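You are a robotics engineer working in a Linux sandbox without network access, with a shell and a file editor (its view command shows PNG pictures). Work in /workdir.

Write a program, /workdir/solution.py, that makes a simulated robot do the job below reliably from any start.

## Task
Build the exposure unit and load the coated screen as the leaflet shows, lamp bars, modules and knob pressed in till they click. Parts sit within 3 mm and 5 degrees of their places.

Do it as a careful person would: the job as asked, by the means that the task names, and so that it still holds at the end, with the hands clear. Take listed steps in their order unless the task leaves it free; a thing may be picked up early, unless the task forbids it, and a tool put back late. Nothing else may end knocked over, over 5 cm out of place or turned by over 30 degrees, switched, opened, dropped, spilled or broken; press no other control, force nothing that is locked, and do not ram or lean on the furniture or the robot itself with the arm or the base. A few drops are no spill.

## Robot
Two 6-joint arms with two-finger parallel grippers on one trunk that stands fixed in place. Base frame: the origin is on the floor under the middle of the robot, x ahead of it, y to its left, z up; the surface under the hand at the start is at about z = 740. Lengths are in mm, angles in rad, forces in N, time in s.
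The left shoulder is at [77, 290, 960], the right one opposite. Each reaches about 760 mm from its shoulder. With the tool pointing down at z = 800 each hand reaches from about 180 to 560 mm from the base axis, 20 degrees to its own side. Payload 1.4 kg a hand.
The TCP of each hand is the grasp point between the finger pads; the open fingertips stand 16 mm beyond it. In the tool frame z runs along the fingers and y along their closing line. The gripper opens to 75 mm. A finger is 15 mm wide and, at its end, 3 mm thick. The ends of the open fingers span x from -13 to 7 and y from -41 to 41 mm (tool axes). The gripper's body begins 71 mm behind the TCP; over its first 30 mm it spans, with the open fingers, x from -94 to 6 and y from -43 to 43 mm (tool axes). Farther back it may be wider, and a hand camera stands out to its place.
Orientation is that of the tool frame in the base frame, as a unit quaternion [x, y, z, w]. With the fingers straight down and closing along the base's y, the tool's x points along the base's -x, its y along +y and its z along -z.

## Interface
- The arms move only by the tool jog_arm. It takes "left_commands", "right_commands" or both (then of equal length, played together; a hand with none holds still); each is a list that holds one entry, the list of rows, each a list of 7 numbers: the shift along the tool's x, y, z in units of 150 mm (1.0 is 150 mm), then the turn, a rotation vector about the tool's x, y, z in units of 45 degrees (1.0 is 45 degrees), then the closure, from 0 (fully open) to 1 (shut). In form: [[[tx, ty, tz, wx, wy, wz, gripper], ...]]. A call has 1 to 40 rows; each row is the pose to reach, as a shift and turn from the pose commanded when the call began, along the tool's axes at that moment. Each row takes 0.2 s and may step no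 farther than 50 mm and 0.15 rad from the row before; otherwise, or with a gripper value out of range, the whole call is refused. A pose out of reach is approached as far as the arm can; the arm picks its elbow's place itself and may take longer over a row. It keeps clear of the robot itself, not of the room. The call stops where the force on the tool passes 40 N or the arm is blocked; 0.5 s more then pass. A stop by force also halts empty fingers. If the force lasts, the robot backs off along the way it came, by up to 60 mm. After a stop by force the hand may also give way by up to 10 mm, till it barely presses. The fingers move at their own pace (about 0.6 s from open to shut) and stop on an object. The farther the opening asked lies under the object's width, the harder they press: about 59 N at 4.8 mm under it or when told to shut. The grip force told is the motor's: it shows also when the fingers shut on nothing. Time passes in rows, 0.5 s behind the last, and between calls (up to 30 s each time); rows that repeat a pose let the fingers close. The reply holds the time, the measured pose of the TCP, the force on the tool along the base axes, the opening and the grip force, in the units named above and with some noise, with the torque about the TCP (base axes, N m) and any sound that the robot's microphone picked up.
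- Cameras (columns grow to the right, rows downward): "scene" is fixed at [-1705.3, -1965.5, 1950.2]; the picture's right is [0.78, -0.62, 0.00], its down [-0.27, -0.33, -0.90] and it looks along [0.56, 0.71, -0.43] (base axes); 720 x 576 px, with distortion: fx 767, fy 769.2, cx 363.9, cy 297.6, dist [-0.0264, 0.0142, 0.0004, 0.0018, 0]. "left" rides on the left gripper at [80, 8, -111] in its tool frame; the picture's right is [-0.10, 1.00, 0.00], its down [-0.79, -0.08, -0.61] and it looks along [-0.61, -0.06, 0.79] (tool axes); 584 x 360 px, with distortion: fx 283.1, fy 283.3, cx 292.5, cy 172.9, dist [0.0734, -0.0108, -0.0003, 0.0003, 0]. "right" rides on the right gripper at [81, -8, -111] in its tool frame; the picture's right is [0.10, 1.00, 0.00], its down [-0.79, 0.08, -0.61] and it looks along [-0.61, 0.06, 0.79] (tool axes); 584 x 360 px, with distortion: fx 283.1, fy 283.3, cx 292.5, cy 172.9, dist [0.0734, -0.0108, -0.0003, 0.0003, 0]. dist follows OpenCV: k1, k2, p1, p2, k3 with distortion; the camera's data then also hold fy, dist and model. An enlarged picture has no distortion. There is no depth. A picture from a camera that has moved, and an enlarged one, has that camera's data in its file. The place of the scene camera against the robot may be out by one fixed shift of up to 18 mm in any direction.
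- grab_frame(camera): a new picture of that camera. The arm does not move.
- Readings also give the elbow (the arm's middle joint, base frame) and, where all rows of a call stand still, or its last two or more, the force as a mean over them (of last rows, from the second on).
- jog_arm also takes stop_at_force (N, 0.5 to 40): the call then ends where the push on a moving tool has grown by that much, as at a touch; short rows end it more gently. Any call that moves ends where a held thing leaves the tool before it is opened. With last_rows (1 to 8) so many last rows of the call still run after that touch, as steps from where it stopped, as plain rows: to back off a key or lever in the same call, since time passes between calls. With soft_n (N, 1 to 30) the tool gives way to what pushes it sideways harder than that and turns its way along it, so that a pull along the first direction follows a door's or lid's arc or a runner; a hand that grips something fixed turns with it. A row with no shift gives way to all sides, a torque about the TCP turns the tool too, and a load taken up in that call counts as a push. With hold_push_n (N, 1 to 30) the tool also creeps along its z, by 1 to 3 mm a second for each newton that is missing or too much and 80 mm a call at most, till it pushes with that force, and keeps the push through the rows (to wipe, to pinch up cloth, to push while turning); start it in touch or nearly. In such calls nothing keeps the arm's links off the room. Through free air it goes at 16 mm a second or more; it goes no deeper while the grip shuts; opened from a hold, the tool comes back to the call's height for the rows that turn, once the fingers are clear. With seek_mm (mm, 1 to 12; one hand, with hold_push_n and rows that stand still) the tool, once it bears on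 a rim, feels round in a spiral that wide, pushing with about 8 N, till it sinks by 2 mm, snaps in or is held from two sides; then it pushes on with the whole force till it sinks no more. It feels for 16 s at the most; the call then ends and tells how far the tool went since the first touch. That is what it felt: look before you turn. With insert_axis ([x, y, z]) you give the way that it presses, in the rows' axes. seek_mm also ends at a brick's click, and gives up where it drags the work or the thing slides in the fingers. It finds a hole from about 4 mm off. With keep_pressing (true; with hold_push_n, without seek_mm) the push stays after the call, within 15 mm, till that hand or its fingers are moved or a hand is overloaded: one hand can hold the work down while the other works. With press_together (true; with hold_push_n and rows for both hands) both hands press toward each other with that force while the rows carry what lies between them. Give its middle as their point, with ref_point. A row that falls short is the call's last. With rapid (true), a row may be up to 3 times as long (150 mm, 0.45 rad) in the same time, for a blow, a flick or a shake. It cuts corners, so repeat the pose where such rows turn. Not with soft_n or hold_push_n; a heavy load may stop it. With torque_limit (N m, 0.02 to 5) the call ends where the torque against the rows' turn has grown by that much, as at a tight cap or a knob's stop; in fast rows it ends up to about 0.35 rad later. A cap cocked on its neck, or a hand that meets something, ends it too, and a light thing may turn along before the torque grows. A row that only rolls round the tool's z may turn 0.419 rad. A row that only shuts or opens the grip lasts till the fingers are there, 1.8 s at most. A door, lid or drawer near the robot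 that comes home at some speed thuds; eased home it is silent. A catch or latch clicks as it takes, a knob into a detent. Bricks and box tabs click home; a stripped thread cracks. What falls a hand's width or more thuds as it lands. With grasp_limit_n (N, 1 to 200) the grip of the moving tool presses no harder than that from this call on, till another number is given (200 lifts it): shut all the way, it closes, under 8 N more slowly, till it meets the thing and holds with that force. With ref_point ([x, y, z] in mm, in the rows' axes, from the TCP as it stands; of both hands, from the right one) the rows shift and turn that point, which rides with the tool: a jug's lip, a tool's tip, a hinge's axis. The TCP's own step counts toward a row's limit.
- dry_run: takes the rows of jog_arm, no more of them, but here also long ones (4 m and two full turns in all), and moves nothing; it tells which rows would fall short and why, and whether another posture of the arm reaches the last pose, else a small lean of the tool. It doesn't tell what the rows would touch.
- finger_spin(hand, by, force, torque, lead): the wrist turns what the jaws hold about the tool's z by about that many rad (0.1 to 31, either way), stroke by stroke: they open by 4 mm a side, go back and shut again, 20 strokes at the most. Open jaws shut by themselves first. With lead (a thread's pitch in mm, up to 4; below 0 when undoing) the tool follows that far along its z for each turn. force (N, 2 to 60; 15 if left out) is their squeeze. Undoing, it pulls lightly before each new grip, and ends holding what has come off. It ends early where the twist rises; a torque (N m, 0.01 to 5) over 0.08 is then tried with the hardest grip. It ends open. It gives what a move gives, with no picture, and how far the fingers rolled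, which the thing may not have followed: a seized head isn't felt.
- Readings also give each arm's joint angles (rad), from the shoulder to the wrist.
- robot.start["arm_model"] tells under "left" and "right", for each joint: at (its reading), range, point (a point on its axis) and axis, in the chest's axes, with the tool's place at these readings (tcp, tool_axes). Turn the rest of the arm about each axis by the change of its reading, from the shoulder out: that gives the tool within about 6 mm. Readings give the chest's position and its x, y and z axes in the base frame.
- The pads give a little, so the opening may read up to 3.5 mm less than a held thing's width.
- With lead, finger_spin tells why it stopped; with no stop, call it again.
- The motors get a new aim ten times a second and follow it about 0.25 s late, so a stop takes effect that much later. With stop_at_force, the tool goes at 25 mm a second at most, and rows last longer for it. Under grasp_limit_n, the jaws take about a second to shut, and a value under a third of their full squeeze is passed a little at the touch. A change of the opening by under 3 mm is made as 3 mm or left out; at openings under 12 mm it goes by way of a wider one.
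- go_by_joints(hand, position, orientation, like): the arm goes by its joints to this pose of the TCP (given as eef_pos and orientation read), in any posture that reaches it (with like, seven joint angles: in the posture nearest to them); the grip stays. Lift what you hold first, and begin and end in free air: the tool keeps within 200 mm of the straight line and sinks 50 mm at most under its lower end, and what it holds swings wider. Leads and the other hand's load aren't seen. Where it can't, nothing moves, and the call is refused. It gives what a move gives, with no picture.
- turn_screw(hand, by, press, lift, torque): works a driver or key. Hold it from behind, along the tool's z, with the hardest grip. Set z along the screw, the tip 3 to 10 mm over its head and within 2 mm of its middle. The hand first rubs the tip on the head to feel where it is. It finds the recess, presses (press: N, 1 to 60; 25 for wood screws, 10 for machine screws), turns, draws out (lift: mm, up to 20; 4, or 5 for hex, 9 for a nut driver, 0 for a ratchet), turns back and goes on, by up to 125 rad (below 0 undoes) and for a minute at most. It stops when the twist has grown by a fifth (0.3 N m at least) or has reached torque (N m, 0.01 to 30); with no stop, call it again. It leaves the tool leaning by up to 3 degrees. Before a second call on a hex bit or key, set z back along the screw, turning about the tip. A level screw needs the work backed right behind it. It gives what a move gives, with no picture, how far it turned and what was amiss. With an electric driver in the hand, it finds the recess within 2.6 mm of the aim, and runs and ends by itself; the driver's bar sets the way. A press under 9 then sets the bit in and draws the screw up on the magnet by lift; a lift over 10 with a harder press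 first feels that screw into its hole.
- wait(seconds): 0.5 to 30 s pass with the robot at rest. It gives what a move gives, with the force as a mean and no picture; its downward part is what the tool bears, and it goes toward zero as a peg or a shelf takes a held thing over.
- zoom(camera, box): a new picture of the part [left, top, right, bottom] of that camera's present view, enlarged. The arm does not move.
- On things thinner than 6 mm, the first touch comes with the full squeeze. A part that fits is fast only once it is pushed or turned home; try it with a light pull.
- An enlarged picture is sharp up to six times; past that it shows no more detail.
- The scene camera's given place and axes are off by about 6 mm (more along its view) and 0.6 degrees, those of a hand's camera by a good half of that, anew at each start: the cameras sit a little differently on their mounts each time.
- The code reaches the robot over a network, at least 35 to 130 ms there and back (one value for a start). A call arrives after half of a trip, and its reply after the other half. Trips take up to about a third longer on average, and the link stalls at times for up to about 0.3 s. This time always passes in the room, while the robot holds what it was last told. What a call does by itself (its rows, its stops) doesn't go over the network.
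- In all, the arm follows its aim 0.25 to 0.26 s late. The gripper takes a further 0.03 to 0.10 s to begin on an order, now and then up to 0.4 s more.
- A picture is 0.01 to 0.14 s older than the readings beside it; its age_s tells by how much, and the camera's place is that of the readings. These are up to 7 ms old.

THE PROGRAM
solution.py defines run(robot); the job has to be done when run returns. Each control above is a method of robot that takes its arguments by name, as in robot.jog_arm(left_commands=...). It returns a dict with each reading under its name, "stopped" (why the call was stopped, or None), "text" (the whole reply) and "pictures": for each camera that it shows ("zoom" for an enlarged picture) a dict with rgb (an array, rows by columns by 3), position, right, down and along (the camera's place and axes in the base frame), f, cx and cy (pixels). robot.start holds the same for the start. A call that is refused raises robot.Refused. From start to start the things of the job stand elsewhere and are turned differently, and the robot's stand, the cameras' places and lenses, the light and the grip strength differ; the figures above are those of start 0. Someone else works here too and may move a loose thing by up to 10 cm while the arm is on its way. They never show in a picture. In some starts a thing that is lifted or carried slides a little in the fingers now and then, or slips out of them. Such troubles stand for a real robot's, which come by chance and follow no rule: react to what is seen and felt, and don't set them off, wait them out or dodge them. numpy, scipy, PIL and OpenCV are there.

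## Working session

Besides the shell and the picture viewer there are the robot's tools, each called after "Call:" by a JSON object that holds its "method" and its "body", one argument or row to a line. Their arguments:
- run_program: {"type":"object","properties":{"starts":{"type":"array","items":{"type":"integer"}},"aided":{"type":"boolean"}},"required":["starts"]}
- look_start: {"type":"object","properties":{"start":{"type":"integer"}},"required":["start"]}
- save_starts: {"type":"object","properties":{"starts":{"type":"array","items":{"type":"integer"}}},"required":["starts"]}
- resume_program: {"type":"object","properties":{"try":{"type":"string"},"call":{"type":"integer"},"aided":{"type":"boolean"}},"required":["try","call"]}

Start 0 reads:
time_s: 0.0
left_eef_pos: [301.6, 139.0, 960.9]
left_orientation: [0.002, 1.0, 0.001, -0.004]
left_ft_force: [-0.3, 0.3, 0.4]
left_torque: [0.0, -0.02, 0.03]
left_width: 75.0
left_grasp_force: 0.2
left_joint angles: [0.511, 0.222, 0.0, 1.655, 1.272, 1.567, 0.508]
left_elbow: [128.0, 261.9, 1218.0]
right_eef_pos: [255.8, -473.2, 991.6]
right_orientation: [0.0, 1.0, -0.008, 0.001]
right_ft_force: [0.1, -0.7, 0.0]
right_torque: [0.01, 0.01, -0.01]
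right_width: 75.0
right_grasp_force: 0.1
right_joint angles: [-0.62, 0.08, 0.0, 1.696, 1.354, 1.581, -0.62]
right_elbow: [93.9, -324.1, 1222.9]
chest position: [-0.1, 0.1, 960.2]
chest axes: [[1.0, 0.0, 0.0], [0.0, 1.0, 0.0], [0.0, 0.0, 1.0]]
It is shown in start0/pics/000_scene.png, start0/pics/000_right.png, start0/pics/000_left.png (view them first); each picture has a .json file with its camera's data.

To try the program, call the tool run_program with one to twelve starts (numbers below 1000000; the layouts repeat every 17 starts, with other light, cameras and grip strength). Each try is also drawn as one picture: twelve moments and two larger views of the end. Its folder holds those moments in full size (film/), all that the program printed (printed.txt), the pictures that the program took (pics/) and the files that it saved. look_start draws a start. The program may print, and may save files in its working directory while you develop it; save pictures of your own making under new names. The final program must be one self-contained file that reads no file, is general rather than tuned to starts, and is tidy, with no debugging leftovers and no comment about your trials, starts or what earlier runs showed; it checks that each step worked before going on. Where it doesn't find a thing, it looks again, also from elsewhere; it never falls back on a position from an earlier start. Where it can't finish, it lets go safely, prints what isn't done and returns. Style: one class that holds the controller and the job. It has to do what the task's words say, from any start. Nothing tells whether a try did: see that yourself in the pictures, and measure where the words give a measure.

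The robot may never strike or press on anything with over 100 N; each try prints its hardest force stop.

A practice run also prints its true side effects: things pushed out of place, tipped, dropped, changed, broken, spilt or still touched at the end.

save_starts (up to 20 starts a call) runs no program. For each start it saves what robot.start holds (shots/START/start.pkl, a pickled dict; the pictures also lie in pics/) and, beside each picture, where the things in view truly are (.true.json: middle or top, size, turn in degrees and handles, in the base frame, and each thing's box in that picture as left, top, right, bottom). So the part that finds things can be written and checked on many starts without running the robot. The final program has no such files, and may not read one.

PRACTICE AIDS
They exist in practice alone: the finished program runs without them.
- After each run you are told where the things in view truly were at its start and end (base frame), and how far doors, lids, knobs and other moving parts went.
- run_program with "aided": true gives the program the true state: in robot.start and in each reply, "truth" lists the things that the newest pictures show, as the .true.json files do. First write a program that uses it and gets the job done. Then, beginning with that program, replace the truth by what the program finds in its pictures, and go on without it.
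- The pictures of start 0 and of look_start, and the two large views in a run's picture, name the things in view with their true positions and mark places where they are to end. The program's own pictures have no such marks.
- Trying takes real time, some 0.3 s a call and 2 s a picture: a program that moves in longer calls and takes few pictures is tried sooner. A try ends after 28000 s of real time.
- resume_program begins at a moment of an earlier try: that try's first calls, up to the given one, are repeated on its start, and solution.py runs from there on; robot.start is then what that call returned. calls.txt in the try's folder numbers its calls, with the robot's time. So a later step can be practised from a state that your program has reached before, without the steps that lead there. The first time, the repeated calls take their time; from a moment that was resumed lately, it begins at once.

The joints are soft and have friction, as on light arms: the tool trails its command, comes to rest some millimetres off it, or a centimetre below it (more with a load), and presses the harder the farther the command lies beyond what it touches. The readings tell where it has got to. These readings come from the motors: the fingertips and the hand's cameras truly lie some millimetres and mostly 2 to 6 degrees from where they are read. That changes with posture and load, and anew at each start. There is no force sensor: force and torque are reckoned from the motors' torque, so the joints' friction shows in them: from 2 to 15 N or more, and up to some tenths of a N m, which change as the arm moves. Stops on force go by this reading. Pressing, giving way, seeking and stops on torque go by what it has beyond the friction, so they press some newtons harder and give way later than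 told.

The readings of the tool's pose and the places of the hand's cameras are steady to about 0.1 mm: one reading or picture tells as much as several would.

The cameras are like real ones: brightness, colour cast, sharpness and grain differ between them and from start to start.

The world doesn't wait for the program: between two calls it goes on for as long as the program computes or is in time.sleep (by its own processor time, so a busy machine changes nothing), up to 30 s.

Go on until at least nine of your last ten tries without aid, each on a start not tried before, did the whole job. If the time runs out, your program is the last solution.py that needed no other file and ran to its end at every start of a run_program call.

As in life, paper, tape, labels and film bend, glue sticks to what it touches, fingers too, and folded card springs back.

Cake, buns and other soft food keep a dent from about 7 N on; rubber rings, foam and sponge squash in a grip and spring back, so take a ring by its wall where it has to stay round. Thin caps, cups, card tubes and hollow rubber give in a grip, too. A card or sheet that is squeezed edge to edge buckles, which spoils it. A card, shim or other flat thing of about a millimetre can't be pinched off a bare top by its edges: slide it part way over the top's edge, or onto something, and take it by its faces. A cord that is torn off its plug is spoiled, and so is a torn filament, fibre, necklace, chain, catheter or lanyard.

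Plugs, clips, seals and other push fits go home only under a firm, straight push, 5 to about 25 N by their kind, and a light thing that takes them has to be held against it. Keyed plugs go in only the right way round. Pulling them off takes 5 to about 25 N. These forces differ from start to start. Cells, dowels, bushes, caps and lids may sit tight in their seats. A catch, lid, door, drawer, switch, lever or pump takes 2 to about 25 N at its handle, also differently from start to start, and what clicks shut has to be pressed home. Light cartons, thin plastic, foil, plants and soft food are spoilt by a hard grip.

```bash
cd /workdir; ls -laR . | head -50; cat start0/pics/*.json; nproc; free -g; python3 -c "import cv2, scipy, numpy; print(cv2.__version__, scipy.__version__, numpy.__version__)"
```

```text
.:
total 16
drwxr-xr-x  4 agent agent 4096 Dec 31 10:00 .
drwxr-xr-x 22 root  root  4096 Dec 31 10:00 ..
drwxr-xr-x  2 agent agent 4096 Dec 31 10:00 pics
drwxr-xr-x  3 agent agent 4096 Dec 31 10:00 start0

./pics:
total 8
drwxr-xr-x 2 agent agent 4096 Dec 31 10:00 .
drwxr-xr-x 4 agent agent 4096 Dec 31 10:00 ..

./start0:
total 12
drwxr-xr-x 3 agent agent 4096 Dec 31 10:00 .
drwxr-xr-x 4 agent agent 4096 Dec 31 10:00 ..
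drwxr-xr-x 2 agent agent 4096 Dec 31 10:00 pics

./start0/pics:
total 1100
drwxr-xr-x 2 agent agent   4096 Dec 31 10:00 .
drwxr-xr-x 3 agent agent   4096 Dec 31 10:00 ..
-rw-r--r-- 1 agent agent    273 Jan  1  1970 000_left.json
-rw-r--r-- 1 agent agent 309347 Jan  1  1970 000_left.png
-rw-r--r-- 1 agent agent    277 Jan  1  1970 000_right.json
-rw-r--r-- 1 agent agent 283984 Jan  1  1970 000_right.png
-rw-r--r-- 1 agent agent    278 Jan  1  1970 000_scene.json
-rw-r--r-- 1 agent agent 503957 Jan  1  1970 000_scene.png
{"position": [222.0, 147.5, 1072.5], "right": [0.101, 0.9949, 0.0013], "down": [0.7924, -0.0812, 0.6045], "along": [0.6015, -0.06, -0.7966], "f": 283.1, "cx": 292.5, "cy": 172.9, "fy": 283.3, "dist": [0.0734, -0.0108, -0.0003, 0.0003, 0], "model": "radial", "age_s": 0.112}{"position": [174.1, -479.3, 1102.9], "right": [-0.0979, 0.9951, -0.0144], "down": [0.7862, 0.0863, 0.6119], "along": [0.6102, 0.0486, -0.7908], "f": 283.1, "cx": 292.5, "cy": 172.9, "fy": 283.3, "dist": [0.0734, -0.0108, -0.0003, 0.0003, 0], "model": "radial", "age_s": 0.084}{"position": [-1705.3, -1965.5, 1950.2], "right": [0.7809, -0.6247, 0.0], "down": [-0.2675, -0.3344, -0.9037], "along": [0.5645, 0.7057, -0.4283], "f": 767.0, "cx": 363.9, "cy": 297.6, "fy": 769.2, "dist": [-0.0264, 0.0142, 0.0004, 0.0018, 0], "model": "radial", "age_s": 0.086}2
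               total        used        free      shared  buff/cache   available
Mem:               3           0           3           0           0           3
Swap:              0           0           0
4.12.0 1.16.1 2.3.5
```

View /workdir/start0/pics/000_scene.png

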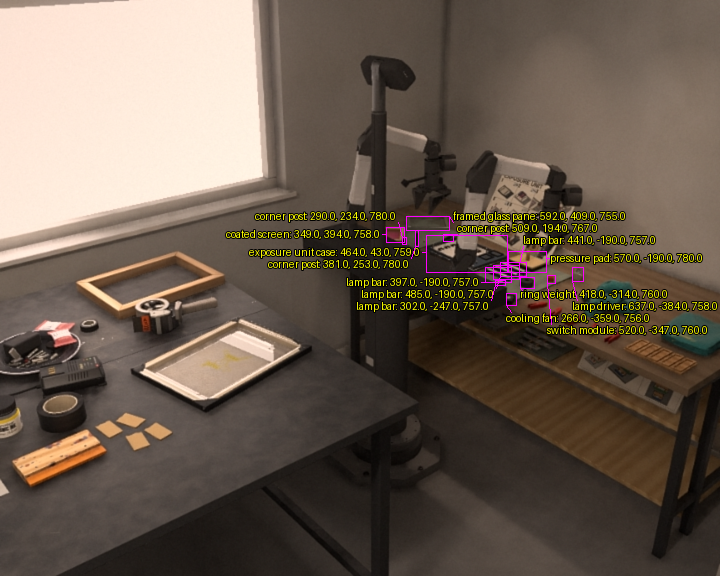

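View /workdir/start0/pics/000_right.png

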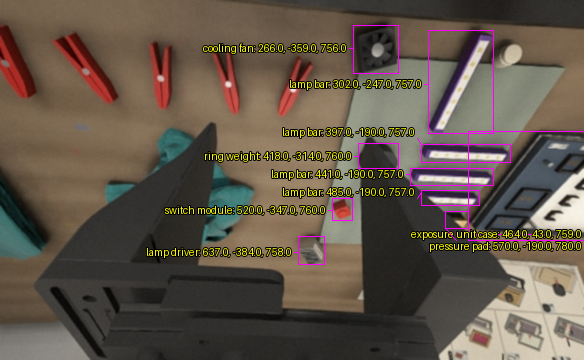

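View /workdir/start0/pics/000_left.png

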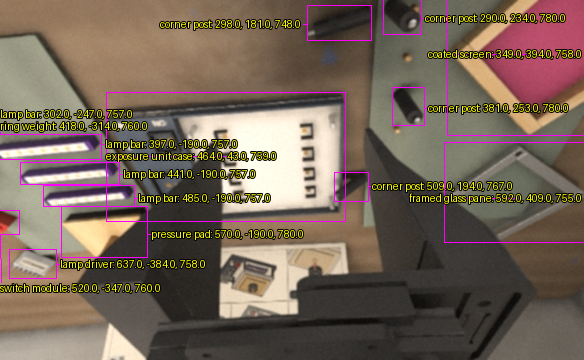

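Call:
{"method": "save_starts", "body": {
  "starts": [0,1,2,3,4,5,6,7,8,9,10,11,12,13,14,15,16]
}}

```text
shots/0: start.pkl, pics/000_scene.true.json, pics/000_right.true.json, pics/000_left.true.json
shots/1: start.pkl, pics/000_scene.true.json, pics/000_right.true.json, pics/000_left.true.json
shots/2: start.pkl, pics/000_scene.true.json, pics/000_right.true.json, pics/000_left.true.json
shots/3: start.pkl, pics/000_scene.true.json, pics/000_right.true.json, pics/000_left.true.json
shots/4: start.pkl, pics/000_scene.true.json, pics/000_right.true.json, pics/000_left.true.json
shots/5: start.pkl, pics/000_scene.true.json, pics/000_right.true.json, pics/000_left.true.json
shots/6: start.pkl, pics/000_scene.true.json, pics/000_right.true.json, pics/000_left.true.json
shots/7: start.pkl, pics/000_scene.true.json, pics/000_right.true.json, pics/000_left.true.json
shots/8: start.pkl, pics/000_scene.true.json, pics/000_right.true.json, pics/000_left.true.json
shots/9: start.pkl, pics/000_scene.true.json, pics/000_right.true.json, pics/000_left.true.json
shots/10: start.pkl, pics/000_scene.true.json, pics/000_right.true.json, pics/000_left.true.json
shots/11: start.pkl, pics/000_scene.true.json, pics/000_right.true.json, pics/000_left.true.json
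shots/12: start.pkl, pics/000_scene.true.json, pics/000_right.true.json, pics/000_left.true.json
shots/13: start.pkl, pics/000_scene.true.json, pics/000_right.true.json, pics/000_left.true.json
shots/14: start.pkl, pics/000_scene.true.json, pics/000_right.true.json, pics/000_left.true.json
shots/15: start.pkl, pics/000_scene.true.json, pics/000_right.true.json, pics/000_left.true.json
shots/16: start.pkl, pics/000_scene.true.json, pics/000_right.true.json, pics/000_left.true.json
```

Call:
{"method": "look_start", "body": {
  "start": 1
}}

```text
time_s: 0.0
left_eef_pos: [252.6, 100.3, 1006.7]
left_orientation: [0.002, 1.0, -0.004, -0.001]
left_ft_force: [0.8, 0.7, -0.2]
left_torque: [0.01, 0.02, -0.03]
left_width: 74.9
left_grasp_force: 0.1
left_joint angles: [0.698, 0.145, 0.0, 1.564, 1.429, 1.564, 0.693]
left_elbow: [105.0, 263.1, 1221.0]
right_eef_pos: [257.4, -468.5, 961.7]
right_orientation: [0.001, 1.0, -0.006, 0.0]
right_ft_force: [-0.3, 0.0, 0.2]
right_torque: [0.0, 0.0, 0.0]
right_width: 74.9
right_grasp_force: 0.1
right_joint angles: [-0.604, 0.08, 0.0, 1.815, 1.239, 1.581, -0.6]
right_elbow: [94.0, -322.9, 1222.9]
chest position: [0.2, 0.1, 960.0]
chest axes: [[1.0, 0.0, 0.0], [0.0, 1.0, 0.0], [0.0, 0.0, 1.0]]
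pictures: runs/002_start1/pics/000_scene.png, runs/002_start1/pics/000_right.png, runs/002_start1/pics/000_left.png
```

```bash
cd /workdir; cat shots/0/pics/000_scene.true.json; echo; cat shots/0/pics/000_left.true.json; python3 -c "
import pickle
d=pickle.load(open('shots/0/start.pkl','rb'))
for k,v in d.items():
    if k!='pictures': print(k, v)
for k,v in d['pictures'].items(): print(k, {a:(b if a!='rgb' else b.shape) for a,b in v.items()})
"
```

```text
{"time_s": 0.0, "things": [{"name": "exposure unit case", "centre": [464.0, 43.0, 759.0], "size": [280.0, 190.0, 38.0], "yaw": -92.0, "tilt": 0, "foot_top_z": [740.0, 778.0], "box": [426, 235, 507, 272]}, {"name": "corner post", "centre": [509.0, 194.0, 767.0], "size": [16.0, 16.0, 63.0], "yaw": 175.0, "tilt": 51, "foot_top_z": [740.0, 793.0], "box": [443, 234, 453, 241]}, {"name": "corner post", "centre": [381.0, 253.0, 780.0], "size": [16.0, 16.0, 63.0], "yaw": -90.0, "tilt": 0, "foot_top_z": [749.0, 812.0], "box": [415, 230, 418, 246]}, {"name": "corner post", "centre": [298.0, 181.0, 748.0], "size": [16.0, 16.0, 63.0], "yaw": -171.0, "tilt": 90, "foot_top_z": [738.0, 758.0]}, {"name": "corner post", "centre": [290.0, 234.0, 780.0], "size": [16.0, 16.0, 63.0], "yaw": -90.0, "tilt": 0, "foot_top_z": [749.0, 812.0], "box": [402, 237, 406, 244]}, {"name": "framed glass pane", "centre": [592.0, 409.0, 755.0], "size": [186.0, 156.0, 12.0], "yaw": -39.0, "tilt": 0, "foot_top_z": [749.0, 761.0], "box": [406, 216, 449, 230]}, {"name": "coated screen", "centre": [349.0, 394.0, 758.0], "size": [154.0, 124.0, 18.0], "yaw": -135.0, "tilt": 0, "foot_top_z": [749.0, 767.0], "box": [386, 227, 404, 242]}, {"name": "pressure pad", "centre": [570.0, -190.0, 780.0], "size": [120.0, 90.0, 62.0], "yaw": -90.0, "tilt": 0, "foot_top_z":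 [749.0, 811.0], "box": [508, 251, 546, 272]}, {"name": "ring weight", "centre": [418.0, -314.0, 760.0], "size": [52.0, 52.0, 22.0], "yaw": -16.0, "tilt": 0, "foot_top_z": [749.0, 771.0], "box": [520, 277, 534, 288]}, {"name": "lamp bar", "centre": [485.0, -190.0, 757.0], "size": [120.0, 14.0, 16.0], "yaw": -90.0, "tilt": 0, "foot_top_z": [749.0, 765.0], "box": [500, 262, 526, 276]}, {"name": "lamp bar", "centre": [441.0, -190.0, 757.0], "size": [120.0, 14.0, 16.0], "yaw": -90.0, "tilt": 0, "foot_top_z": [749.0, 765.0], "box": [493, 265, 519, 279]}, {"name": "lamp bar", "centre": [397.0, -190.0, 757.0], "size": [120.0, 14.0, 16.0], "yaw": -90.0, "tilt": 0, "foot_top_z": [749.0, 765.0], "box": [485, 267, 511, 282]}, {"name": "lamp bar", "centre": [302.0, -247.0, 757.0], "size": [120.0, 14.0, 16.0], "yaw": 179.0, "tilt": 0, "foot_top_z": [749.0, 765.0], "box": [495, 280, 505, 285]}, {"name": "lamp driver", "centre": [637.0, -384.0, 758.0], "size": [50.0, 30.0, 30.0], "yaw": -149.0, "tilt": 16, "foot_top_z": [740.0, 777.0], "box": [572, 267, 583, 281]}, {"name": "cooling fan", "centre": [266.0, -359.0, 756.0], "size": [40.0, 40.0, 18.0], "yaw": -161.0, "tilt": 17, "foot_top_z": [740.0, 772.0], "box": [506, 293, 516, 305]}, {"name": "switch module", "centre": [520.0, -347.0, 760.0], "size": [24.0, 24.0, 23.0], "yaw": -56.0, "tilt": 0, "foot_top_z": [749.0, 772.0], "box": [547, 275, 555, 283]}]}
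{"time_s": 0.0, "things": [{"name": "exposure unit case", "centre": [464.0, 43.0, 759.0], "size": [280.0, 190.0, 38.0], "yaw": -92.0, "tilt": 0, "foot_top_z": [740.0, 778.0], "box": [106, 92, 345, 221]}, {"name": "corner post", "centre": [509.0, 194.0, 767.0], "size": [16.0, 16.0, 63.0], "yaw": 175.0, "tilt": 51, "foot_top_z": [740.0, 793.0], "box": [334, 172, 368, 201]}, {"name": "corner post", "centre": [381.0, 253.0, 780.0], "size": [16.0, 16.0, 63.0], "yaw": -90.0, "tilt": 0, "foot_top_z": [749.0, 812.0], "box": [392, 87, 424, 125]}, {"name": "corner post", "centre": [298.0, 181.0, 748.0], "size": [16.0, 16.0, 63.0], "yaw": -171.0, "tilt": 90, "foot_top_z": [738.0, 758.0], "box": [307, 5, 371, 40]}, {"name": "corner post", "centre": [290.0, 234.0, 780.0], "size": [16.0, 16.0, 63.0], "yaw": -90.0, "tilt": 0, "foot_top_z": [749.0, 812.0], "box": [383, -3, 421, 34]}, {"name": "framed glass pane", "centre": [592.0, 409.0, 755.0], "size": [186.0, 156.0, 12.0], "yaw": -39.0, "tilt": 0, "foot_top_z": [749.0, 761.0], "box": [444, 142, 588, 242]}, {"name": "coated screen", "centre": [349.0, 394.0, 758.0], "size": [154.0, 124.0, 18.0], "yaw": -135.0, "tilt": 0, "foot_top_z": [749.0, 767.0], "box": [447, -27, 617, 135]}, {"name": "pressure pad", "centre": [570.0, -190.0, 780.0], "size": [120.0, 90.0, 62.0], "yaw": -90.0, "tilt": 0, "foot_top_z": [749.0, 811.0], "box": [61, 206, 147, 257]}, {"name": "ring weight", "centre": [418.0, -314.0, 760.0], "size": [52.0, 52.0, 22.0], "yaw": -16.0, "tilt": 0, "foot_top_z": [749.0, 771.0], "box": [-26, 154, -4, 190]}, {"name": "lamp bar", "centre": [485.0, -190.0, 757.0], "size": [120.0, 14.0, 16.0], "yaw": -90.0, "tilt": 0, "foot_top_z": [749.0, 765.0], "box": [43, 185, 134, 206]}, {"name": "lamp bar", "centre": [441.0, -190.0, 757.0], "size":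 [120.0, 14.0, 16.0], "yaw": -90.0, "tilt": 0, "foot_top_z": [749.0, 765.0], "box": [20, 162, 119, 184]}, {"name": "lamp bar", "centre": [397.0, -190.0, 757.0], "size": [120.0, 14.0, 16.0], "yaw": -90.0, "tilt": 0, "foot_top_z": [749.0, 765.0], "box": [-9, 134, 101, 159]}, {"name": "lamp bar", "centre": [302.0, -247.0, 757.0], "size": [120.0, 14.0, 16.0], "yaw": 179.0, "tilt": 0, "foot_top_z": [749.0, 765.0], "box": [-27, 108, -12, 130]}, {"name": "lamp driver", "centre": [637.0, -384.0, 758.0], "size": [50.0, 30.0, 30.0], "yaw": -149.0, "tilt": 16, "foot_top_z": [740.0, 777.0], "box": [9, 249, 56, 278]}, {"name": "cooling fan", "centre": [266.0, -359.0, 756.0], "size": [40.0, 40.0, 18.0], "yaw": -161.0, "tilt": 17, "foot_top_z": [740.0, 772.0]}, {"name": "switch module", "centre": [520.0, -347.0, 760.0], "size": [24.0, 24.0, 23.0], "yaw": -56.0, "tilt": 0, "foot_top_z": [749.0, 772.0], "box": [-16, 210, 19, 234]}]}stopped None
text time_s: 0.0
left_eef_pos: [301.6, 139.0, 960.9]
left_orientation: [0.002, 1.0, 0.001, -0.004]
left_ft_force: [-0.3, 0.3, 0.4]
left_torque: [0.0, -0.02, 0.03]
left_width: 75.0
left_grasp_force: 0.2
left_joint angles: [0.511, 0.222, 0.0, 1.655, 1.272, 1.567, 0.508]
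left_elbow: [128.0, 261.9, 1218.0]
right_eef_pos: [255.8, -473.2, 991.6]
right_orientation: [0.0, 1.0, -0.008, 0.001]
right_ft_force: [0.1, -0.7, 0.0]
right_torque: [0.01, 0.01, -0.01]
right_width: 75.0
right_grasp_force: 0.1
right_joint angles: [-0.62, 0.08, 0.0, 1.696, 1.354, 1.581, -0.62]
right_elbow: [93.9, -324.1, 1222.9]
chest position: [-0.1, 0.1, 960.2]
chest axes: [[1.0, 0.0, 0.0], [0.0, 1.0, 0.0], [0.0, 0.0, 1.0]]
time_s 0.0
left_eef_pos [301.6, 139.0, 960.9]
left_orientation [0.002, 1.0, 0.001, -0.004]
left_ft_force [-0.3, 0.3, 0.4]
left_torque [0.0, -0.02, 0.03]
left_width 75.0
left_grasp_force 0.2
left_joint angles [0.511, 0.222, 0.0, 1.655, 1.272, 1.567, 0.508]
left_elbow [128.0, 261.9, 1218.0]
right_eef_pos [255.8, -473.2, 991.6]
right_orientation [0.0, 1.0, -0.008, 0.001]
right_ft_force [0.1, -0.7, 0.0]
right_torque [0.01, 0.01, -0.01]
right_width 75.0
right_grasp_force 0.1
right_joint angles [-0.62, 0.08, 0.0, 1.696, 1.354, 1.581, -0.62]
right_elbow [93.9, -324.1, 1222.9]
chest position [-0.1, 0.1, 960.2]
chest axes [[1.0, 0.0, 0.0], [0.0, 1.0, 0.0], [0.0, 0.0, 1.0]]
arm_model {'left': {'at': [0.51208, 0.22183, 0.0, 1.65475, 1.27287, 1.56783, 0.50841], 'range': [[-2.58309, 3.01942], [-1.53589, 2.05949], [0.0, 0.0], [0.03491, 3.05433], [-1.53589, 1.53589], [0.03491, 3.10669], [-2.05949, 2.05949]], 'point': [[60.0, 300.0, -40.9], [77.4, 290.2, 0.0], [77.4, 290.2, 0.0], [128.1, 261.7, 257.5], [347.5, 138.4, 241.0], [381.4, 119.3, 166.7], [346.7, 138.7, 131.7]], 'axis': [[0.0, 0.0, -1.0], [0.4901, 0.8717, 0.0], [0.0, 0.0, 0.0], [0.4901, 0.8717, 0.0], [0.4901, 0.8717, 0.0], [0.8717, -0.49, -0.0079], [0.0084, -0.0012, 1.0]], 'slides': [False, False, False, False, False, False, False], 'tcp': [301.6, 139.0, 1.0], 'tool_axes': [[-1.0, 0.0037, 0.0084], [0.0037, 1.0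, 0.0012], [-0.0084, 0.0012, -1.0]]}, 'right': {'at': [-0.61924, 0.08011, 0.0, 1.69646, 1.35455, 1.58197, -0.61959], 'range': [[-2.58309, 3.01942], [-1.53589, 2.05949], [0.0, 0.0], [0.03491, 3.05433], [-1.53589, 1.53589], [0.03491, 3.10669], [-2.05949, 2.05949]], 'point': [[60.0, -300.0, -40.9], [76.3, -311.6, 0.0], [76.3, -311.6, 0.0], [93.5, -323.9, 263.2], [298.8, -470.2, 271.8], [331.6, -493.6, 198.3], [299.5, -471.2, 162.5]], 'axis': [[0.0, 0.0, 1.0], [0.5805, 0.8143, 0.0], [0.0, 0.0, 0.0], [0.5805, 0.8143, 0.0], [0.5805, 0.8143, 0.0], [-0.8142, 0.5804, -0.0106], [0.0021, -0.0152, -0.9999]], 'slides': [False, False, False, False, False, False, False], 'tcp': [255.8, -473.2, 31.5], 'tool_axes': [[-1.0, -0.0002, -0.0021], [-0.0002, 0.9999, -0.0152], [0.0021, -0.0152, -0.9999]]}}
scene {'position': array([-1705.3, -1965.5,  1950.2]), 'right': array([ 0.7809, -0.6247,  0.    ]), 'down': array([-0.2675, -0.3344, -0.9037]), 'along': array([ 0.5645,  0.7057, -0.4283]), 'f': 767.0, 'cx': 363.9, 'cy': 297.6, 'fy': 769.2, 'dist': array([-0.0264,  0.0142,  0.0004,  0.0018,  0.    ]), 'model': 'radial', 'age_s': 0.086, 'rgb': (576, 720, 3)}
right {'position': array([ 174.1, -479.3, 1102.9]), 'right': array([-0.0979,  0.9951, -0.0144]), 'down': array([0.7862, 0.0863, 0.6119]), 'along': array([ 0.6102,  0.0486, -0.7908]), 'f': 283.1, 'cx': 292.5, 'cy': 172.9, 'fy': 283.3, 'dist': array([ 0.0734, -0.0108, -0.0003,  0.0003,  0.    ]), 'model': 'radial', 'age_s': 0.084, 'rgb': (360, 584, 3)}
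left {'position': array([ 222. ,  147.5, 1072.5]), 'right': array([0.101 , 0.9949, 0.0013]), 'down': array([ 0.7924, -0.0812,  0.6045]), 'along': array([ 0.6015, -0.06  , -0.7966]), 'f': 283.1, 'cx': 292.5, 'cy': 172.9, 'fy': 283.3, 'dist': array([ 0.0734, -0.0108, -0.0003,  0.0003,  0.    ]), 'model': 'radial', 'age_s': 0.112, 'rgb': (360, 584, 3)}
```

View /workdir/runs/002_start1/pics/000_scene.png

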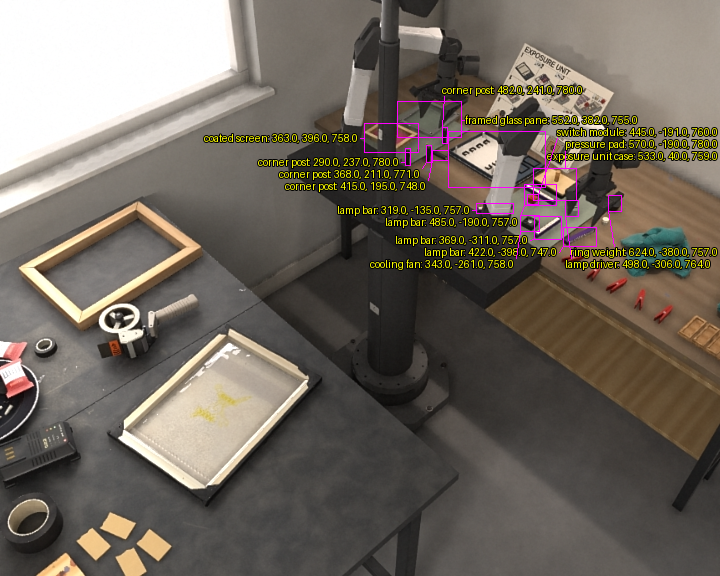

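View /workdir/runs/002_start1/pics/000_left.png

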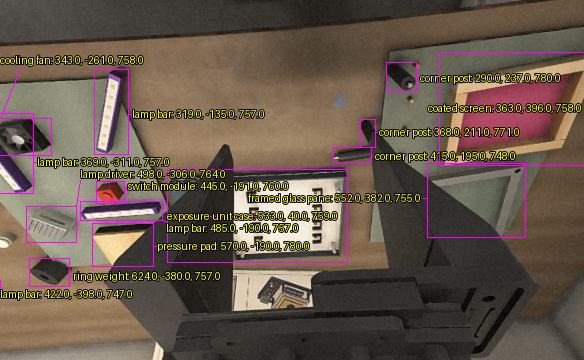

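```bash
cd /workdir; cat > tab.py <<'E'
import json,pickle,sys
for s in range(17):
    T={}
    for c in ['scene','left','right']:
        for t in json.load(open(f'shots/{s}/pics/000_{c}.true.json'))['things']:
            T[(t['name'],tuple(t.get('centre',t.get('top',[]))))]=t
    d=pickle.load(open(f'shots/{s}/start.pkl','rb'))
    print('==',s,d['pictures']['scene']['position'],d['pictures']['scene']['f'],d['pictures']['left']['f'],d['chest position'])
    out=[]
    for k in sorted(T):
        t=T[k]
        ex={a:b for a,b in t.items() if a not in('name','centre','size','yaw','tilt','foot_top_z','box')}
        out.append('%s(%d,%d,%d y%d%s)%s'%(t['name'].split()[-1],*t['centre'],t['yaw'],' T%d'%t['tilt'] if t['tilt'] else '',ex or ''))
    print(' '.join(out))
E
python3 tab.py
```

```text
== 0 [-1705.3 -1965.5  1950.2] 767.0 283.1 [-0.1, 0.1, 960.2]
screen(349,394,758 y-135) fan(266,-359,756 y-161 T17) post(290,234,780 y-90) post(298,181,748 y-171 T90) post(381,253,780 y-90) post(509,194,767 y175 T51) case(464,43,759 y-92) pane(592,409,755 y-39) bar(302,-247,757 y179) bar(397,-190,757 y-90) bar(441,-190,757 y-90) bar(485,-190,757 y-90) driver(637,-384,758 y-149 T16) pad(570,-190,780 y-90) weight(418,-314,760 y-16) module(520,-347,760 y-56)
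== 1 [-1288.2 -1242.6  2299.7] 745.4 283.1 [0.2, 0.1, 960.0]
screen(363,396,758 y-84) fan(343,-261,758 y-174) post(290,237,780 y-17) post(368,211,771 y-28) post(415,195,748 y6 T90) post(482,241,780 y17) case(533,40,759 y-92) pane(552,382,755 y7) bar(319,-135,757 y-32) bar(369,-311,757 y180) bar(422,-398,747 y-10 T90) bar(485,-190,757 y-90) driver(498,-306,764 y47) pad(570,-190,780 y-90) weight(624,-380,757 y-143 T16) module(445,-191,760 y-173)
== 2 [  275.4 -1030.3  1780.8] 389.7 283.1 [0.0, 0.1, 960.0]
screen(419,506,758 y90) fan(474,-294,758 y-84) post(311,461,771 y98) post(343,234,748 y0 T90) post(453,388,780 y-59) post(499,310,780 y-92) case(490,104,759 y-89) pane(626,487,755 y155) bar(335,-79,754 y-60 T6) bar(356,-218,757 y-8) bar(482,-163,757 y-84) bar(526,-159,757 y-84) driver(554,-324,764 y-25) pad(610,-150,780 y-84) weight(687,-323,758 y-16 T16) module(376,-327,760 y-176)
== 3 [ -75.1  558.  2231.3] 459.1 283.1 [0.0, 0.1, 960.0]
screen(408,393,758 y-89) fan(481,-293,758 y-179) post(314,384,771 y-28) post(316,233,771 y72) post(387,280,780 y60) post(436,266,780 y-89) case(482,48,759 y-94) pane(587,412,755 y-79) bar(338,-146,757 y103) bar(406,-198,757 y-89) bar(450,-198,757 y-89) bar(538,-196,757 y-89) driver(337,-379,764 y-176) pad(623,-194,780 y-89) weight(658,-320,760 y-12) module(554,-330,760 y-94)
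== 4 [-1007.5  -824.6  2243.6] 490.3 283.1 [0.1, -0.2, 959.9]
screen(333,453,758 y101) fan(430,-385,755 y68 T15) post(302,214,771 y21) post(393,247,780 y-155) post(486,290,780 y-39) post(558,318,780 y60) case(450,50,759 y-90) pane(570,450,755 y83) bar(310,-154,757 y-180) bar(391,-193,757 y-90) bar(435,-192,757 y-90) bar(479,-192,757 y-90) driver(311,-382,762 y-49 T16) pad(577,-174,780 y83) weight(533,-330,760 y11) module(368,-286,760 y35)
== 5 [-1572.6 -1097.   2061.6] 767.0 283.1 [0.1, 0.0, 960.1]
screen(377,588,758 y-109) fan(407,-218,756 y-78 T18) post(385,362,771 y-106) post(454,469,780 y171) post(670,360,771 y53) case(530,210,759 y-89) pane(650,562,755 y-172) bar(297,-177,747 y-88 T90) bar(340,-10,757 y-144) bar(444,-31,757 y-92) bar(513,-14,757 y62) driver(674,-151,763 y8 T19) pad(617,-39,780 y-92) weight(644,-224,759 y135 T20) module(560,-160,760 y-21) knob(499,-238,751 y3 T90)
== 6 [-775.7  598.1 2006.2] 444.5 283.1 [0.1, -0.1, 960.0]
screen(405,330,758 y-90) fan(466,-402,758 y93) post(310,342,771 y170) post(311,226,771 y-44) post(517,146,770 y-13 T37) post(561,147,770 y-128 T52) case(531,-1,759 y-90) pane(590,295,755 y-90) bar(332,-176,757 y118) bar(407,-282,757 y-98) bar(482,-280,757 y74) bar(534,-271,757 y-103) driver(526,-388,764 y-94) pad(614,-263,780 y-94) weight(592,-413,760 y-150) module(361,-406,760 y112)
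== 7 [-366.5 -844.8 1935.1] 430.0 283.1 [-0.1, -0.0, 960.0]
screen(412,574,758 y-91) fan(368,-81,758 y44) post(315,558,771 y59) post(350,387,771 y136) post(413,383,771 y-3) post(441,435,780 y-135) case(512,195,759 y-89) pane(615,583,755 y81) bar(354,25,757 y118) bar(447,-40,757 y-90) bar(491,-40,757 y-90) bar(535,-40,757 y-90) driver(543,-191,764 y28) pad(615,-58,780 y-74) weight(691,-196,757 y65 T14) module(328,-182,760 y133)
== 8 [-163.2 -934.  1981.4] 408.9 283.1 [0.1, 0.3, 960.1]
screen(397,435,758 y72) fan(662,-371,758 y-147) post(349,205,771 y64) post(386,268,780 y-143) post(461,211,771 y88) post(563,290,780 y106) case(500,50,759 y-90) pane(606,419,755 y-15) bar(341,-194,757 y-89) bar(449,-211,757 y-93) bar(493,-213,757 y-93) bar(537,-215,757 y-93) driver(401,-240,764 y-103) pad(621,-219,780 y-93) weight(387,-366,760 y-171) module(517,-350,760 y-155)
== 9 [ -396.2 -1162.9  2182.7] 565.6 283.1 [0.1, -0.0, 959.9]
screen(378,532,758 y-116) fan(330,-22,758 y13) post(334,266,771 y-17) post(409,344,767 y-125 T51) post(594,378,780 y-70) post(634,416,780 y71) case(509,236,759 y0) pane(617,578,755 y-41) bar(400,-57,757 y-89) bar(444,-56,757 y-89) bar(490,-65,757 y85) bar(532,-54,757 y-89) driver(460,-166,764 y147) pad(617,-51,780 y-89) weight(622,-223,760 y101) module(443,-231,760 y138)
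== 10 [-843.6 -987.6 2258.6] 603.2 283.1 [-0.1, -0.0, 960.0]
screen(355,380,758 y-90) fan(577,-382,758 y52) post(279,182,748 y-1 T90) post(345,280,780 y-109) post(573,222,780 y34) case(477,25,759 y0) pane(567,406,755 y149) bar(359,-205,757 y-90) bar(403,-205,757 y-90) bar(443,-176,757 y-77) bar(491,-205,757 y-90) driver(289,-352,764 y-104) pad(576,-204,780 y-90) weight(554,-314,760 y1) module(616,-291,760 y-74) knob(392,-381,758 y133)
== 11 [-509.  -780.9 2032.8] 463.5 283.1 [0.3, 0.1, 959.8]
screen(378,533,758 y97) fan(497,-282,758 y3) post(334,417,780 y66) post(338,372,780 y92) post(393,269,771 y-54) post(453,320,780 y-74) case(567,105,759 y-88) pane(602,517,755 y44) bar(340,-58,754 y-90 T6) bar(388,-157,757 y-87) bar(432,-154,757 y-87) bar(520,-149,757 y-87) driver(328,-321,764 y-167) pad(605,-144,780 y-87) weight(575,-330,759 y76 T21) module(468,-330,760 y58)
== 12 [-1112.1  -921.8  2137.8] 523.4 283.1 [0.2, -0.1, 959.9]
screen(355,330,758 y-90) fan(390,-354,758 y90) post(262,278,771 y-123) post(266,345,771 y-157) post(326,208,780 y-120) post(421,192,780 y3) case(356,-1,759 y-100) pane(548,351,755 y62) bar(314,-287,757 y-92) bar(353,-240,757 y-90) bar(397,-240,757 y-90) bar(441,-240,757 y-90) driver(417,-434,761 y-44 T14) pad(570,-240,780 y-90) weight(571,-409,760 y-159) module(286,-388,760 y5)
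== 13 [   94.4 -1203.8  1629.1] 379.5 283.1 [-0.0, 0.0, 959.9]
screen(352,463,758 y179) fan(403,-373,758 y167) post(345,178,748 y-4 T90) post(393,322,780 y-15) post(493,210,780 y-88) post(593,216,780 y-119) case(425,42,759 y20) pane(584,410,755 y-141) bar(393,-196,757 y-96) bar(414,-320,757 y-178) bar(437,-201,757 y-96) bar(528,-236,757 y-83) driver(306,-316,764 y-115) pad(626,-263,779 y175 T8) weight(610,-378,758 y168 T18) module(339,-401,752 y-16 T90)
== 14 [ -119.  -1558.   1829.2] 489.4 283.1 [0.1, -0.0, 959.9]
screen(397,406,758 y6) fan(689,-377,755 y-115 T14) post(356,274,780 y-17) post(475,147,771 y147 T51) post(588,147,770 y-169 T48) post(690,251,771 y101) case(500,0,759 y-90) pane(635,374,755 y10) bar(359,-225,757 y-85) bar(403,-240,757 y-90) bar(490,-203,757 y-148) bar(521,-418,757 y-177) driver(537,-354,764 y133) pad(620,-240,780 y-90) weight(620,-370,760 y-90) module(422,-351,760 y145)
== 15 [-636.2 -773.2 2045.1] 477.3 283.1 [0.0, 0.2, 960.0]
screen(353,408,758 y-94) fan(388,-308,758 y-168) post(319,213,771 y151) post(425,294,780 y-31) post(491,288,780 y-56) post(525,238,780 y-114) case(488,47,759 y90) pane(582,428,755 y132) bar(301,-139,757 y110) bar(350,-201,757 y-87) bar(420,-220,757 y54) bar(482,-195,757 y-87) driver(508,-297,764 y22) pad(567,-191,780 y-87) weight(637,-306,758 y-31 T16) module(293,-321,760 y-96)
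== 16 [   83.6 -1071.5  1865.3] 390.6 283.1 [0.1, -0.0, 959.9]
screen(398,394,758 y166) fan(684,-422,753 y-49 T14) post(419,209,780 y-71) post(488,229,780 y-56) post(500,268,780 y70) post(542,285,780 y87) case(542,5,759 y-86) pane(615,401,755 y-11) bar(333,-210,757 y-130) bar(432,-238,757 y-89) bar(476,-238,757 y-89) bar(520,-237,757 y-89) driver(561,-345,764 y44) pad(605,-235,780 y-89) weight(449,-384,760 y-53) module(579,-439,752 y169 T90)
```

```bash
cd /workdir; cat > solution.py <<'E'
import numpy as np, cv2
from scipy.spatial.transform import Rotation as Rot
def run(robot):
    r=robot.zoom(camera='scene',box=[490,30,630,142])
    print(r['text']); print({k:(v if k!='rgb' else v.shape) for k,v in r['pictures']['zoom'].items()})
    r=robot.zoom(camera='scene',box=[350,80,490,192])
    r=robot.zoom(camera='scene',box=[470,140,630,268])
    for t in robot.start['truth']: print(t)
    # look at the leaflet
    R0=np.diag([-1.,1,-1])
    R=Rot.from_euler('y',-25,degrees=True).as_matrix()@R0
    r=robot.go_by_joints(hand='left',position=[480,40,1020],orientation=list(Rot.from_matrix(Rot.from_euler('y',-60,degrees=True).as_matrix()@R0).as_quat()))
    print(r['text'])
    r=robot.grab_frame(camera='left')
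    print(r['text'])
    r=robot.zoom(camera='left',box=[150,0,440,180])
    print(r['text']); print({k:(v if k!='rgb' else v.shape) for k,v in r['pictures']['zoom'].items()})
E
```

```text
(no output)
```

Call:
{"method": "run_program", "body": {
  "starts": [1],
  "aided": true
}}

```text
start 1: the program ran to its end; ended at 2 s after 6 calls; force stops 0; side effects: none; picture: runs/003_start1/film.png
truly, at the start (base frame, mm): exposure unit case middle [533.0, 40.0, 759.0], turned -92.0 degrees; corner post middle [368.0, 211.0, 771.0], turned -28.0 degrees; corner post middle [290.0, 237.0, 780.0], turned -17.0 degrees; corner post middle [482.0, 241.0, 780.0], turned 17.0 degrees; corner post middle [415.0, 195.0, 748.0], turned 6.0 degrees; framed glass pane middle [552.0, 382.0, 755.0], turned 7.0 degrees; coated screen middle [363.0, 396.0, 758.0], turned -84.0 degrees; pressure pad middle [570.0, -190.0, 780.0], turned -90.0 degrees; ring weight middle [624.0, -380.0, 757.0], turned -143.0 degrees; lamp bar middle [485.0, -190.0, 757.0], turned -90.0 degrees; lamp bar middle [319.0, -135.0, 757.0], turned -32.0 degrees; lamp bar middle [369.0, -311.0, 757.0], turned 180.0 degrees; lamp bar middle [422.0, -398.0, 747.0], turned -10.0 degrees; lamp driver middle [498.0, -306.0, 764.0], turned 47.0 degrees; cooling fan middle [343.0, -261.0, 758.0], turned -174.0 degrees; switch module middle [445.0, -191.0, 760.0], turned -173.0 degrees
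truly, at the end (base frame, mm): exposure unit case middle [533.0, 40.0, 759.0], turned -92.0 degrees; corner post middle [368.0, 211.0, 771.0], turned -28.0 degrees; corner post middle [290.0, 237.0, 780.0], turned -17.0 degrees; corner post middle [482.0, 241.0, 780.0], turned 17.0 degrees; corner post middle [415.0, 195.0, 748.0], turned 6.0 degrees; framed glass pane middle [552.0, 382.0, 755.0], turned 7.0 degrees; coated screen middle [363.0, 396.0, 758.0], turned -84.0 degrees; pressure pad middle [570.0, -190.0, 780.0], turned -90.0 degrees; ring weight middle [624.0, -380.0, 757.0], turned -143.0 degrees; lamp bar middle [485.0, -190.0, 757.0], turned -90.0 degrees; lamp bar middle [319.0, -135.0, 757.0], turned -32.0 degrees; lamp bar middle [369.0, -311.0, 757.0], turned 180.0 degrees; lamp bar middle [422.0, -398.0, 747.0], turned -10.0 degrees; lamp driver middle [498.0, -306.0, 764.0], turned 47.0 degrees; cooling fan middle [343.0, -261.0, 758.0], turned -174.0 degrees; switch module middle [445.0, -191.0, 760.0], turned -173.0 degrees
.0], 'size': [186.0, 156.0, 12.0], 'yaw': 7.0, 'tilt': 0, 'foot_top_z': [749.0, 761.0]}
{'name': 'coated screen', 'centre': [363.0, 396.0, 758.0], 'size': [154.0, 124.0, 18.0], 'yaw': -84.0, 'tilt': 0, 'foot_top_z': [749.0, 767.0]}
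{'name': 'pressure pad', 'centre': [570.0, -190.0, 780.0], 'size': [120.0, 90.0, 62.0], 'yaw': -90.0, 'tilt': 0, 'foot_top_z': [749.0, 811.0]}
{'name': 'ring weight', 'centre': [624.0, -380.0, 757.0], 'size': [52.0, 52.0, 22.0], 'yaw': -143.0, 'tilt': 16, 'foot_top_z': [737.0, 777.0]}
{'name': 'lamp bar', 'centre': [485.0, -190.0, 757.0], 'size': [120.0, 14.0, 16.0], 'yaw': -90.0, 'tilt': 0, 'foot_top_z': [749.0, 765.0]}
{'name': 'lamp bar', 'centre': [319.0, -135.0, 757.0], 'size': [120.0, 14.0, 16.0], 'yaw': -32.0, 'tilt': 0, 'foot_top_z': [749.0, 765.0]}
{'name': 'lamp bar', 'centre': [369.0, -311.0, 757.0], 'size': [120.0, 14.0, 16.0], 'yaw': 180.0, 'tilt': 0, 'foot_top_z': [749.0, 765.0]}
{'name': 'lamp bar', 'centre': [422.0, -398.0, 747.0], 'size': [120.0, 14.0, 16.0], 'yaw': -10.0, 'tilt': 90, 'foot_top_z': [740.0, 754.0]}
{'name': 'lamp driver', 'centre': [498.0, -306.0, 764.0], 'size': [50.0, 30.0, 30.0], 'yaw': 47.0, 'tilt': 0, 'foot_top_z': [749.0, 779.0]}
{'name': 'cooling fan', 'centre': [343.0, -261.0, 758.0], 'size': [40.0, 40.0, 18.0], 'yaw': -174.0, 'tilt': 0, 'foot_top_z': [749.0, 767.0]}
{'name': 'switch module', 'centre': [445.0, -191.0, 760.0], 'size': [24.0, 24.0, 23.0], 'yaw': -173.0, 'tilt': 0, 'foot_top_z': [749.0, 772.0]}
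time_s: 1.4
left_eef_pos: [479.4, 41.6, 1023.1]
left_orientation: [0.0, 0.867, -0.001, 0.499]
left_ft_force: [-4.0, 4.2, -2.4]
left_torque: [-0.09, 0.01, -0.02]
left_width: 74.9
left_grasp_force: 0.0
left_joint angles: [0.716, 0.246, 0.0, 1.67, 0.309, 2.171, 0.41]
left_elbow: [124.2, 245.0, 1216.0]
right_eef_pos: [257.4, -468.5, 961.7]
right_orientation: [0.001, 1.0, -0.006, 0.0]
right_ft_force: [-0.3, 0.0, -0.5]
right_torque: [0.01, 0.03, 0.06]
right_width: 74.9
right_grasp_force: 0.1
right_joint angles: [-0.604, 0.08, 0.0, 1.815, 1.239, 1.581, -0.602]
right_elbow: [94.0, -322.9, 1222.9]
chest position: [0.2, 0.1, 960.0]
chest axes: [[1.0, 0.0, 0.0], [0.0, 1.0, 0.0], [0.0, 0.0, 1.0]]
taken
2.05 times; it has an f, cx and cy of its own
{'position': array([ 343.6,   50. , 1008.4]), 'right': array([0.0498, 0.9952, 0.0837]), 'down': array([-0.1352, -0.0763,  0.9879]), 'along': array([ 0.9895, -0.0605,  0.1308]), 'f': 579.2, 'cx': 287.2, 'cy': 344.7, 'age_s': 0.033, 'rgb': (359, 584, 3)}
```

```bash
cd /workdir; ls -R runs/003_start1; cat runs/003_start1/calls.txt; head -c 1500 runs/003_start1/printed.txt
```

```text
runs/003_start1:
calls.txt
film
film.png
pics
printed.txt
solution.py

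runs/003_start1/film:
00_0s.png
01_0s.png
02_0s.png
03_0s.png
04_0s.png
05_0s.png
06_2s.png
07_2s.png
08_2s.png
09_2s.png
10_2s.png
11_2s.png

runs/003_start1/pics:
000_left.json
000_left.png
000_right.json
000_right.png
000_scene.json
000_scene.png
001_zoom.json
001_zoom.png
002_zoom.json
002_zoom.png
003_zoom.json
003_zoom.png
005_left.json
005_left.png
006_zoom.json
006_zoom.png
1 0.1 s zoom
2 0.1 s zoom
3 0.2 s zoom
4 1.4 s go_by_joints
5 1.5 s grab_frame
6 1.5 s zoom
5.11 times; it has an f, cx and cy of its own
{'position': array([-1288.2, -1242.6,  2299.7]), 'right': array([ 0.7298, -0.6836,  0.    ]), 'down': array([-0.4901, -0.5232, -0.6972]), 'along': array([ 0.4766,  0.5088, -0.7169]), 'f': 3809.7, 'cx': -645.2, 'cy': 1371.8, 'age_s': 0.105, 'rgb': (579, 720, 3)}
{'name': 'exposure unit case', 'centre': [533.0, 40.0, 759.0], 'size': [280.0, 190.0, 38.0], 'yaw': -92.0, 'tilt': 0, 'foot_top_z': [740.0, 778.0]}
{'name': 'corner post', 'centre': [368.0, 211.0, 771.0], 'size': [16.0, 16.0, 63.0], 'yaw': -28.0, 'tilt': 0, 'foot_top_z': [740.0, 803.0]}
{'name': 'corner post', 'centre': [290.0, 237.0, 780.0], 'size': [16.0, 16.0, 63.0], 'yaw': -17.0, 'tilt': 0, 'foot_top_z': [749.0, 812.0]}
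{'name': 'corner post', 'centre': [482.0, 241.0, 780.0], 'size': [16.0, 16.0, 63.0], 'yaw': 17.0, 'tilt': 0, 'foot_top_z': [749.0, 812.0]}
{'name': 'corner post', 'centre': [415.0, 195.0, 748.0], 'size': [16.0, 16.0, 63.0], 'yaw': 6.0, 'tilt': 90, 'foot_top_z': [739.0, 757.0]}
{'name': 'framed glass pane', 'centre': [552.0, 382.0, 755.0], 'size': [186.0, 156.0, 12.0], 'yaw': 7.0, 'tilt': 0, 'foot_top_z': [749.0, 761.0]}
{'name': 'coated screen', 'centre': [363.0, 396.0, 758.0], 'size': [154.0, 124.0, 18.0], 'yaw': -84.0, 'tilt': 0, 'foot_top_z': [749.0, 767.0]}
{'name': 'pressure pad', 'centre': [570.0, -190.0, 780.0], 'size': [120.0, 90.0, 62.0], 'yaw': -90.0, 'tilt': 0, 'foot_top_z': [749.0, 811.0]}
{'name': 'ring weight', 'centre': [624.0, -380.0, 757
```

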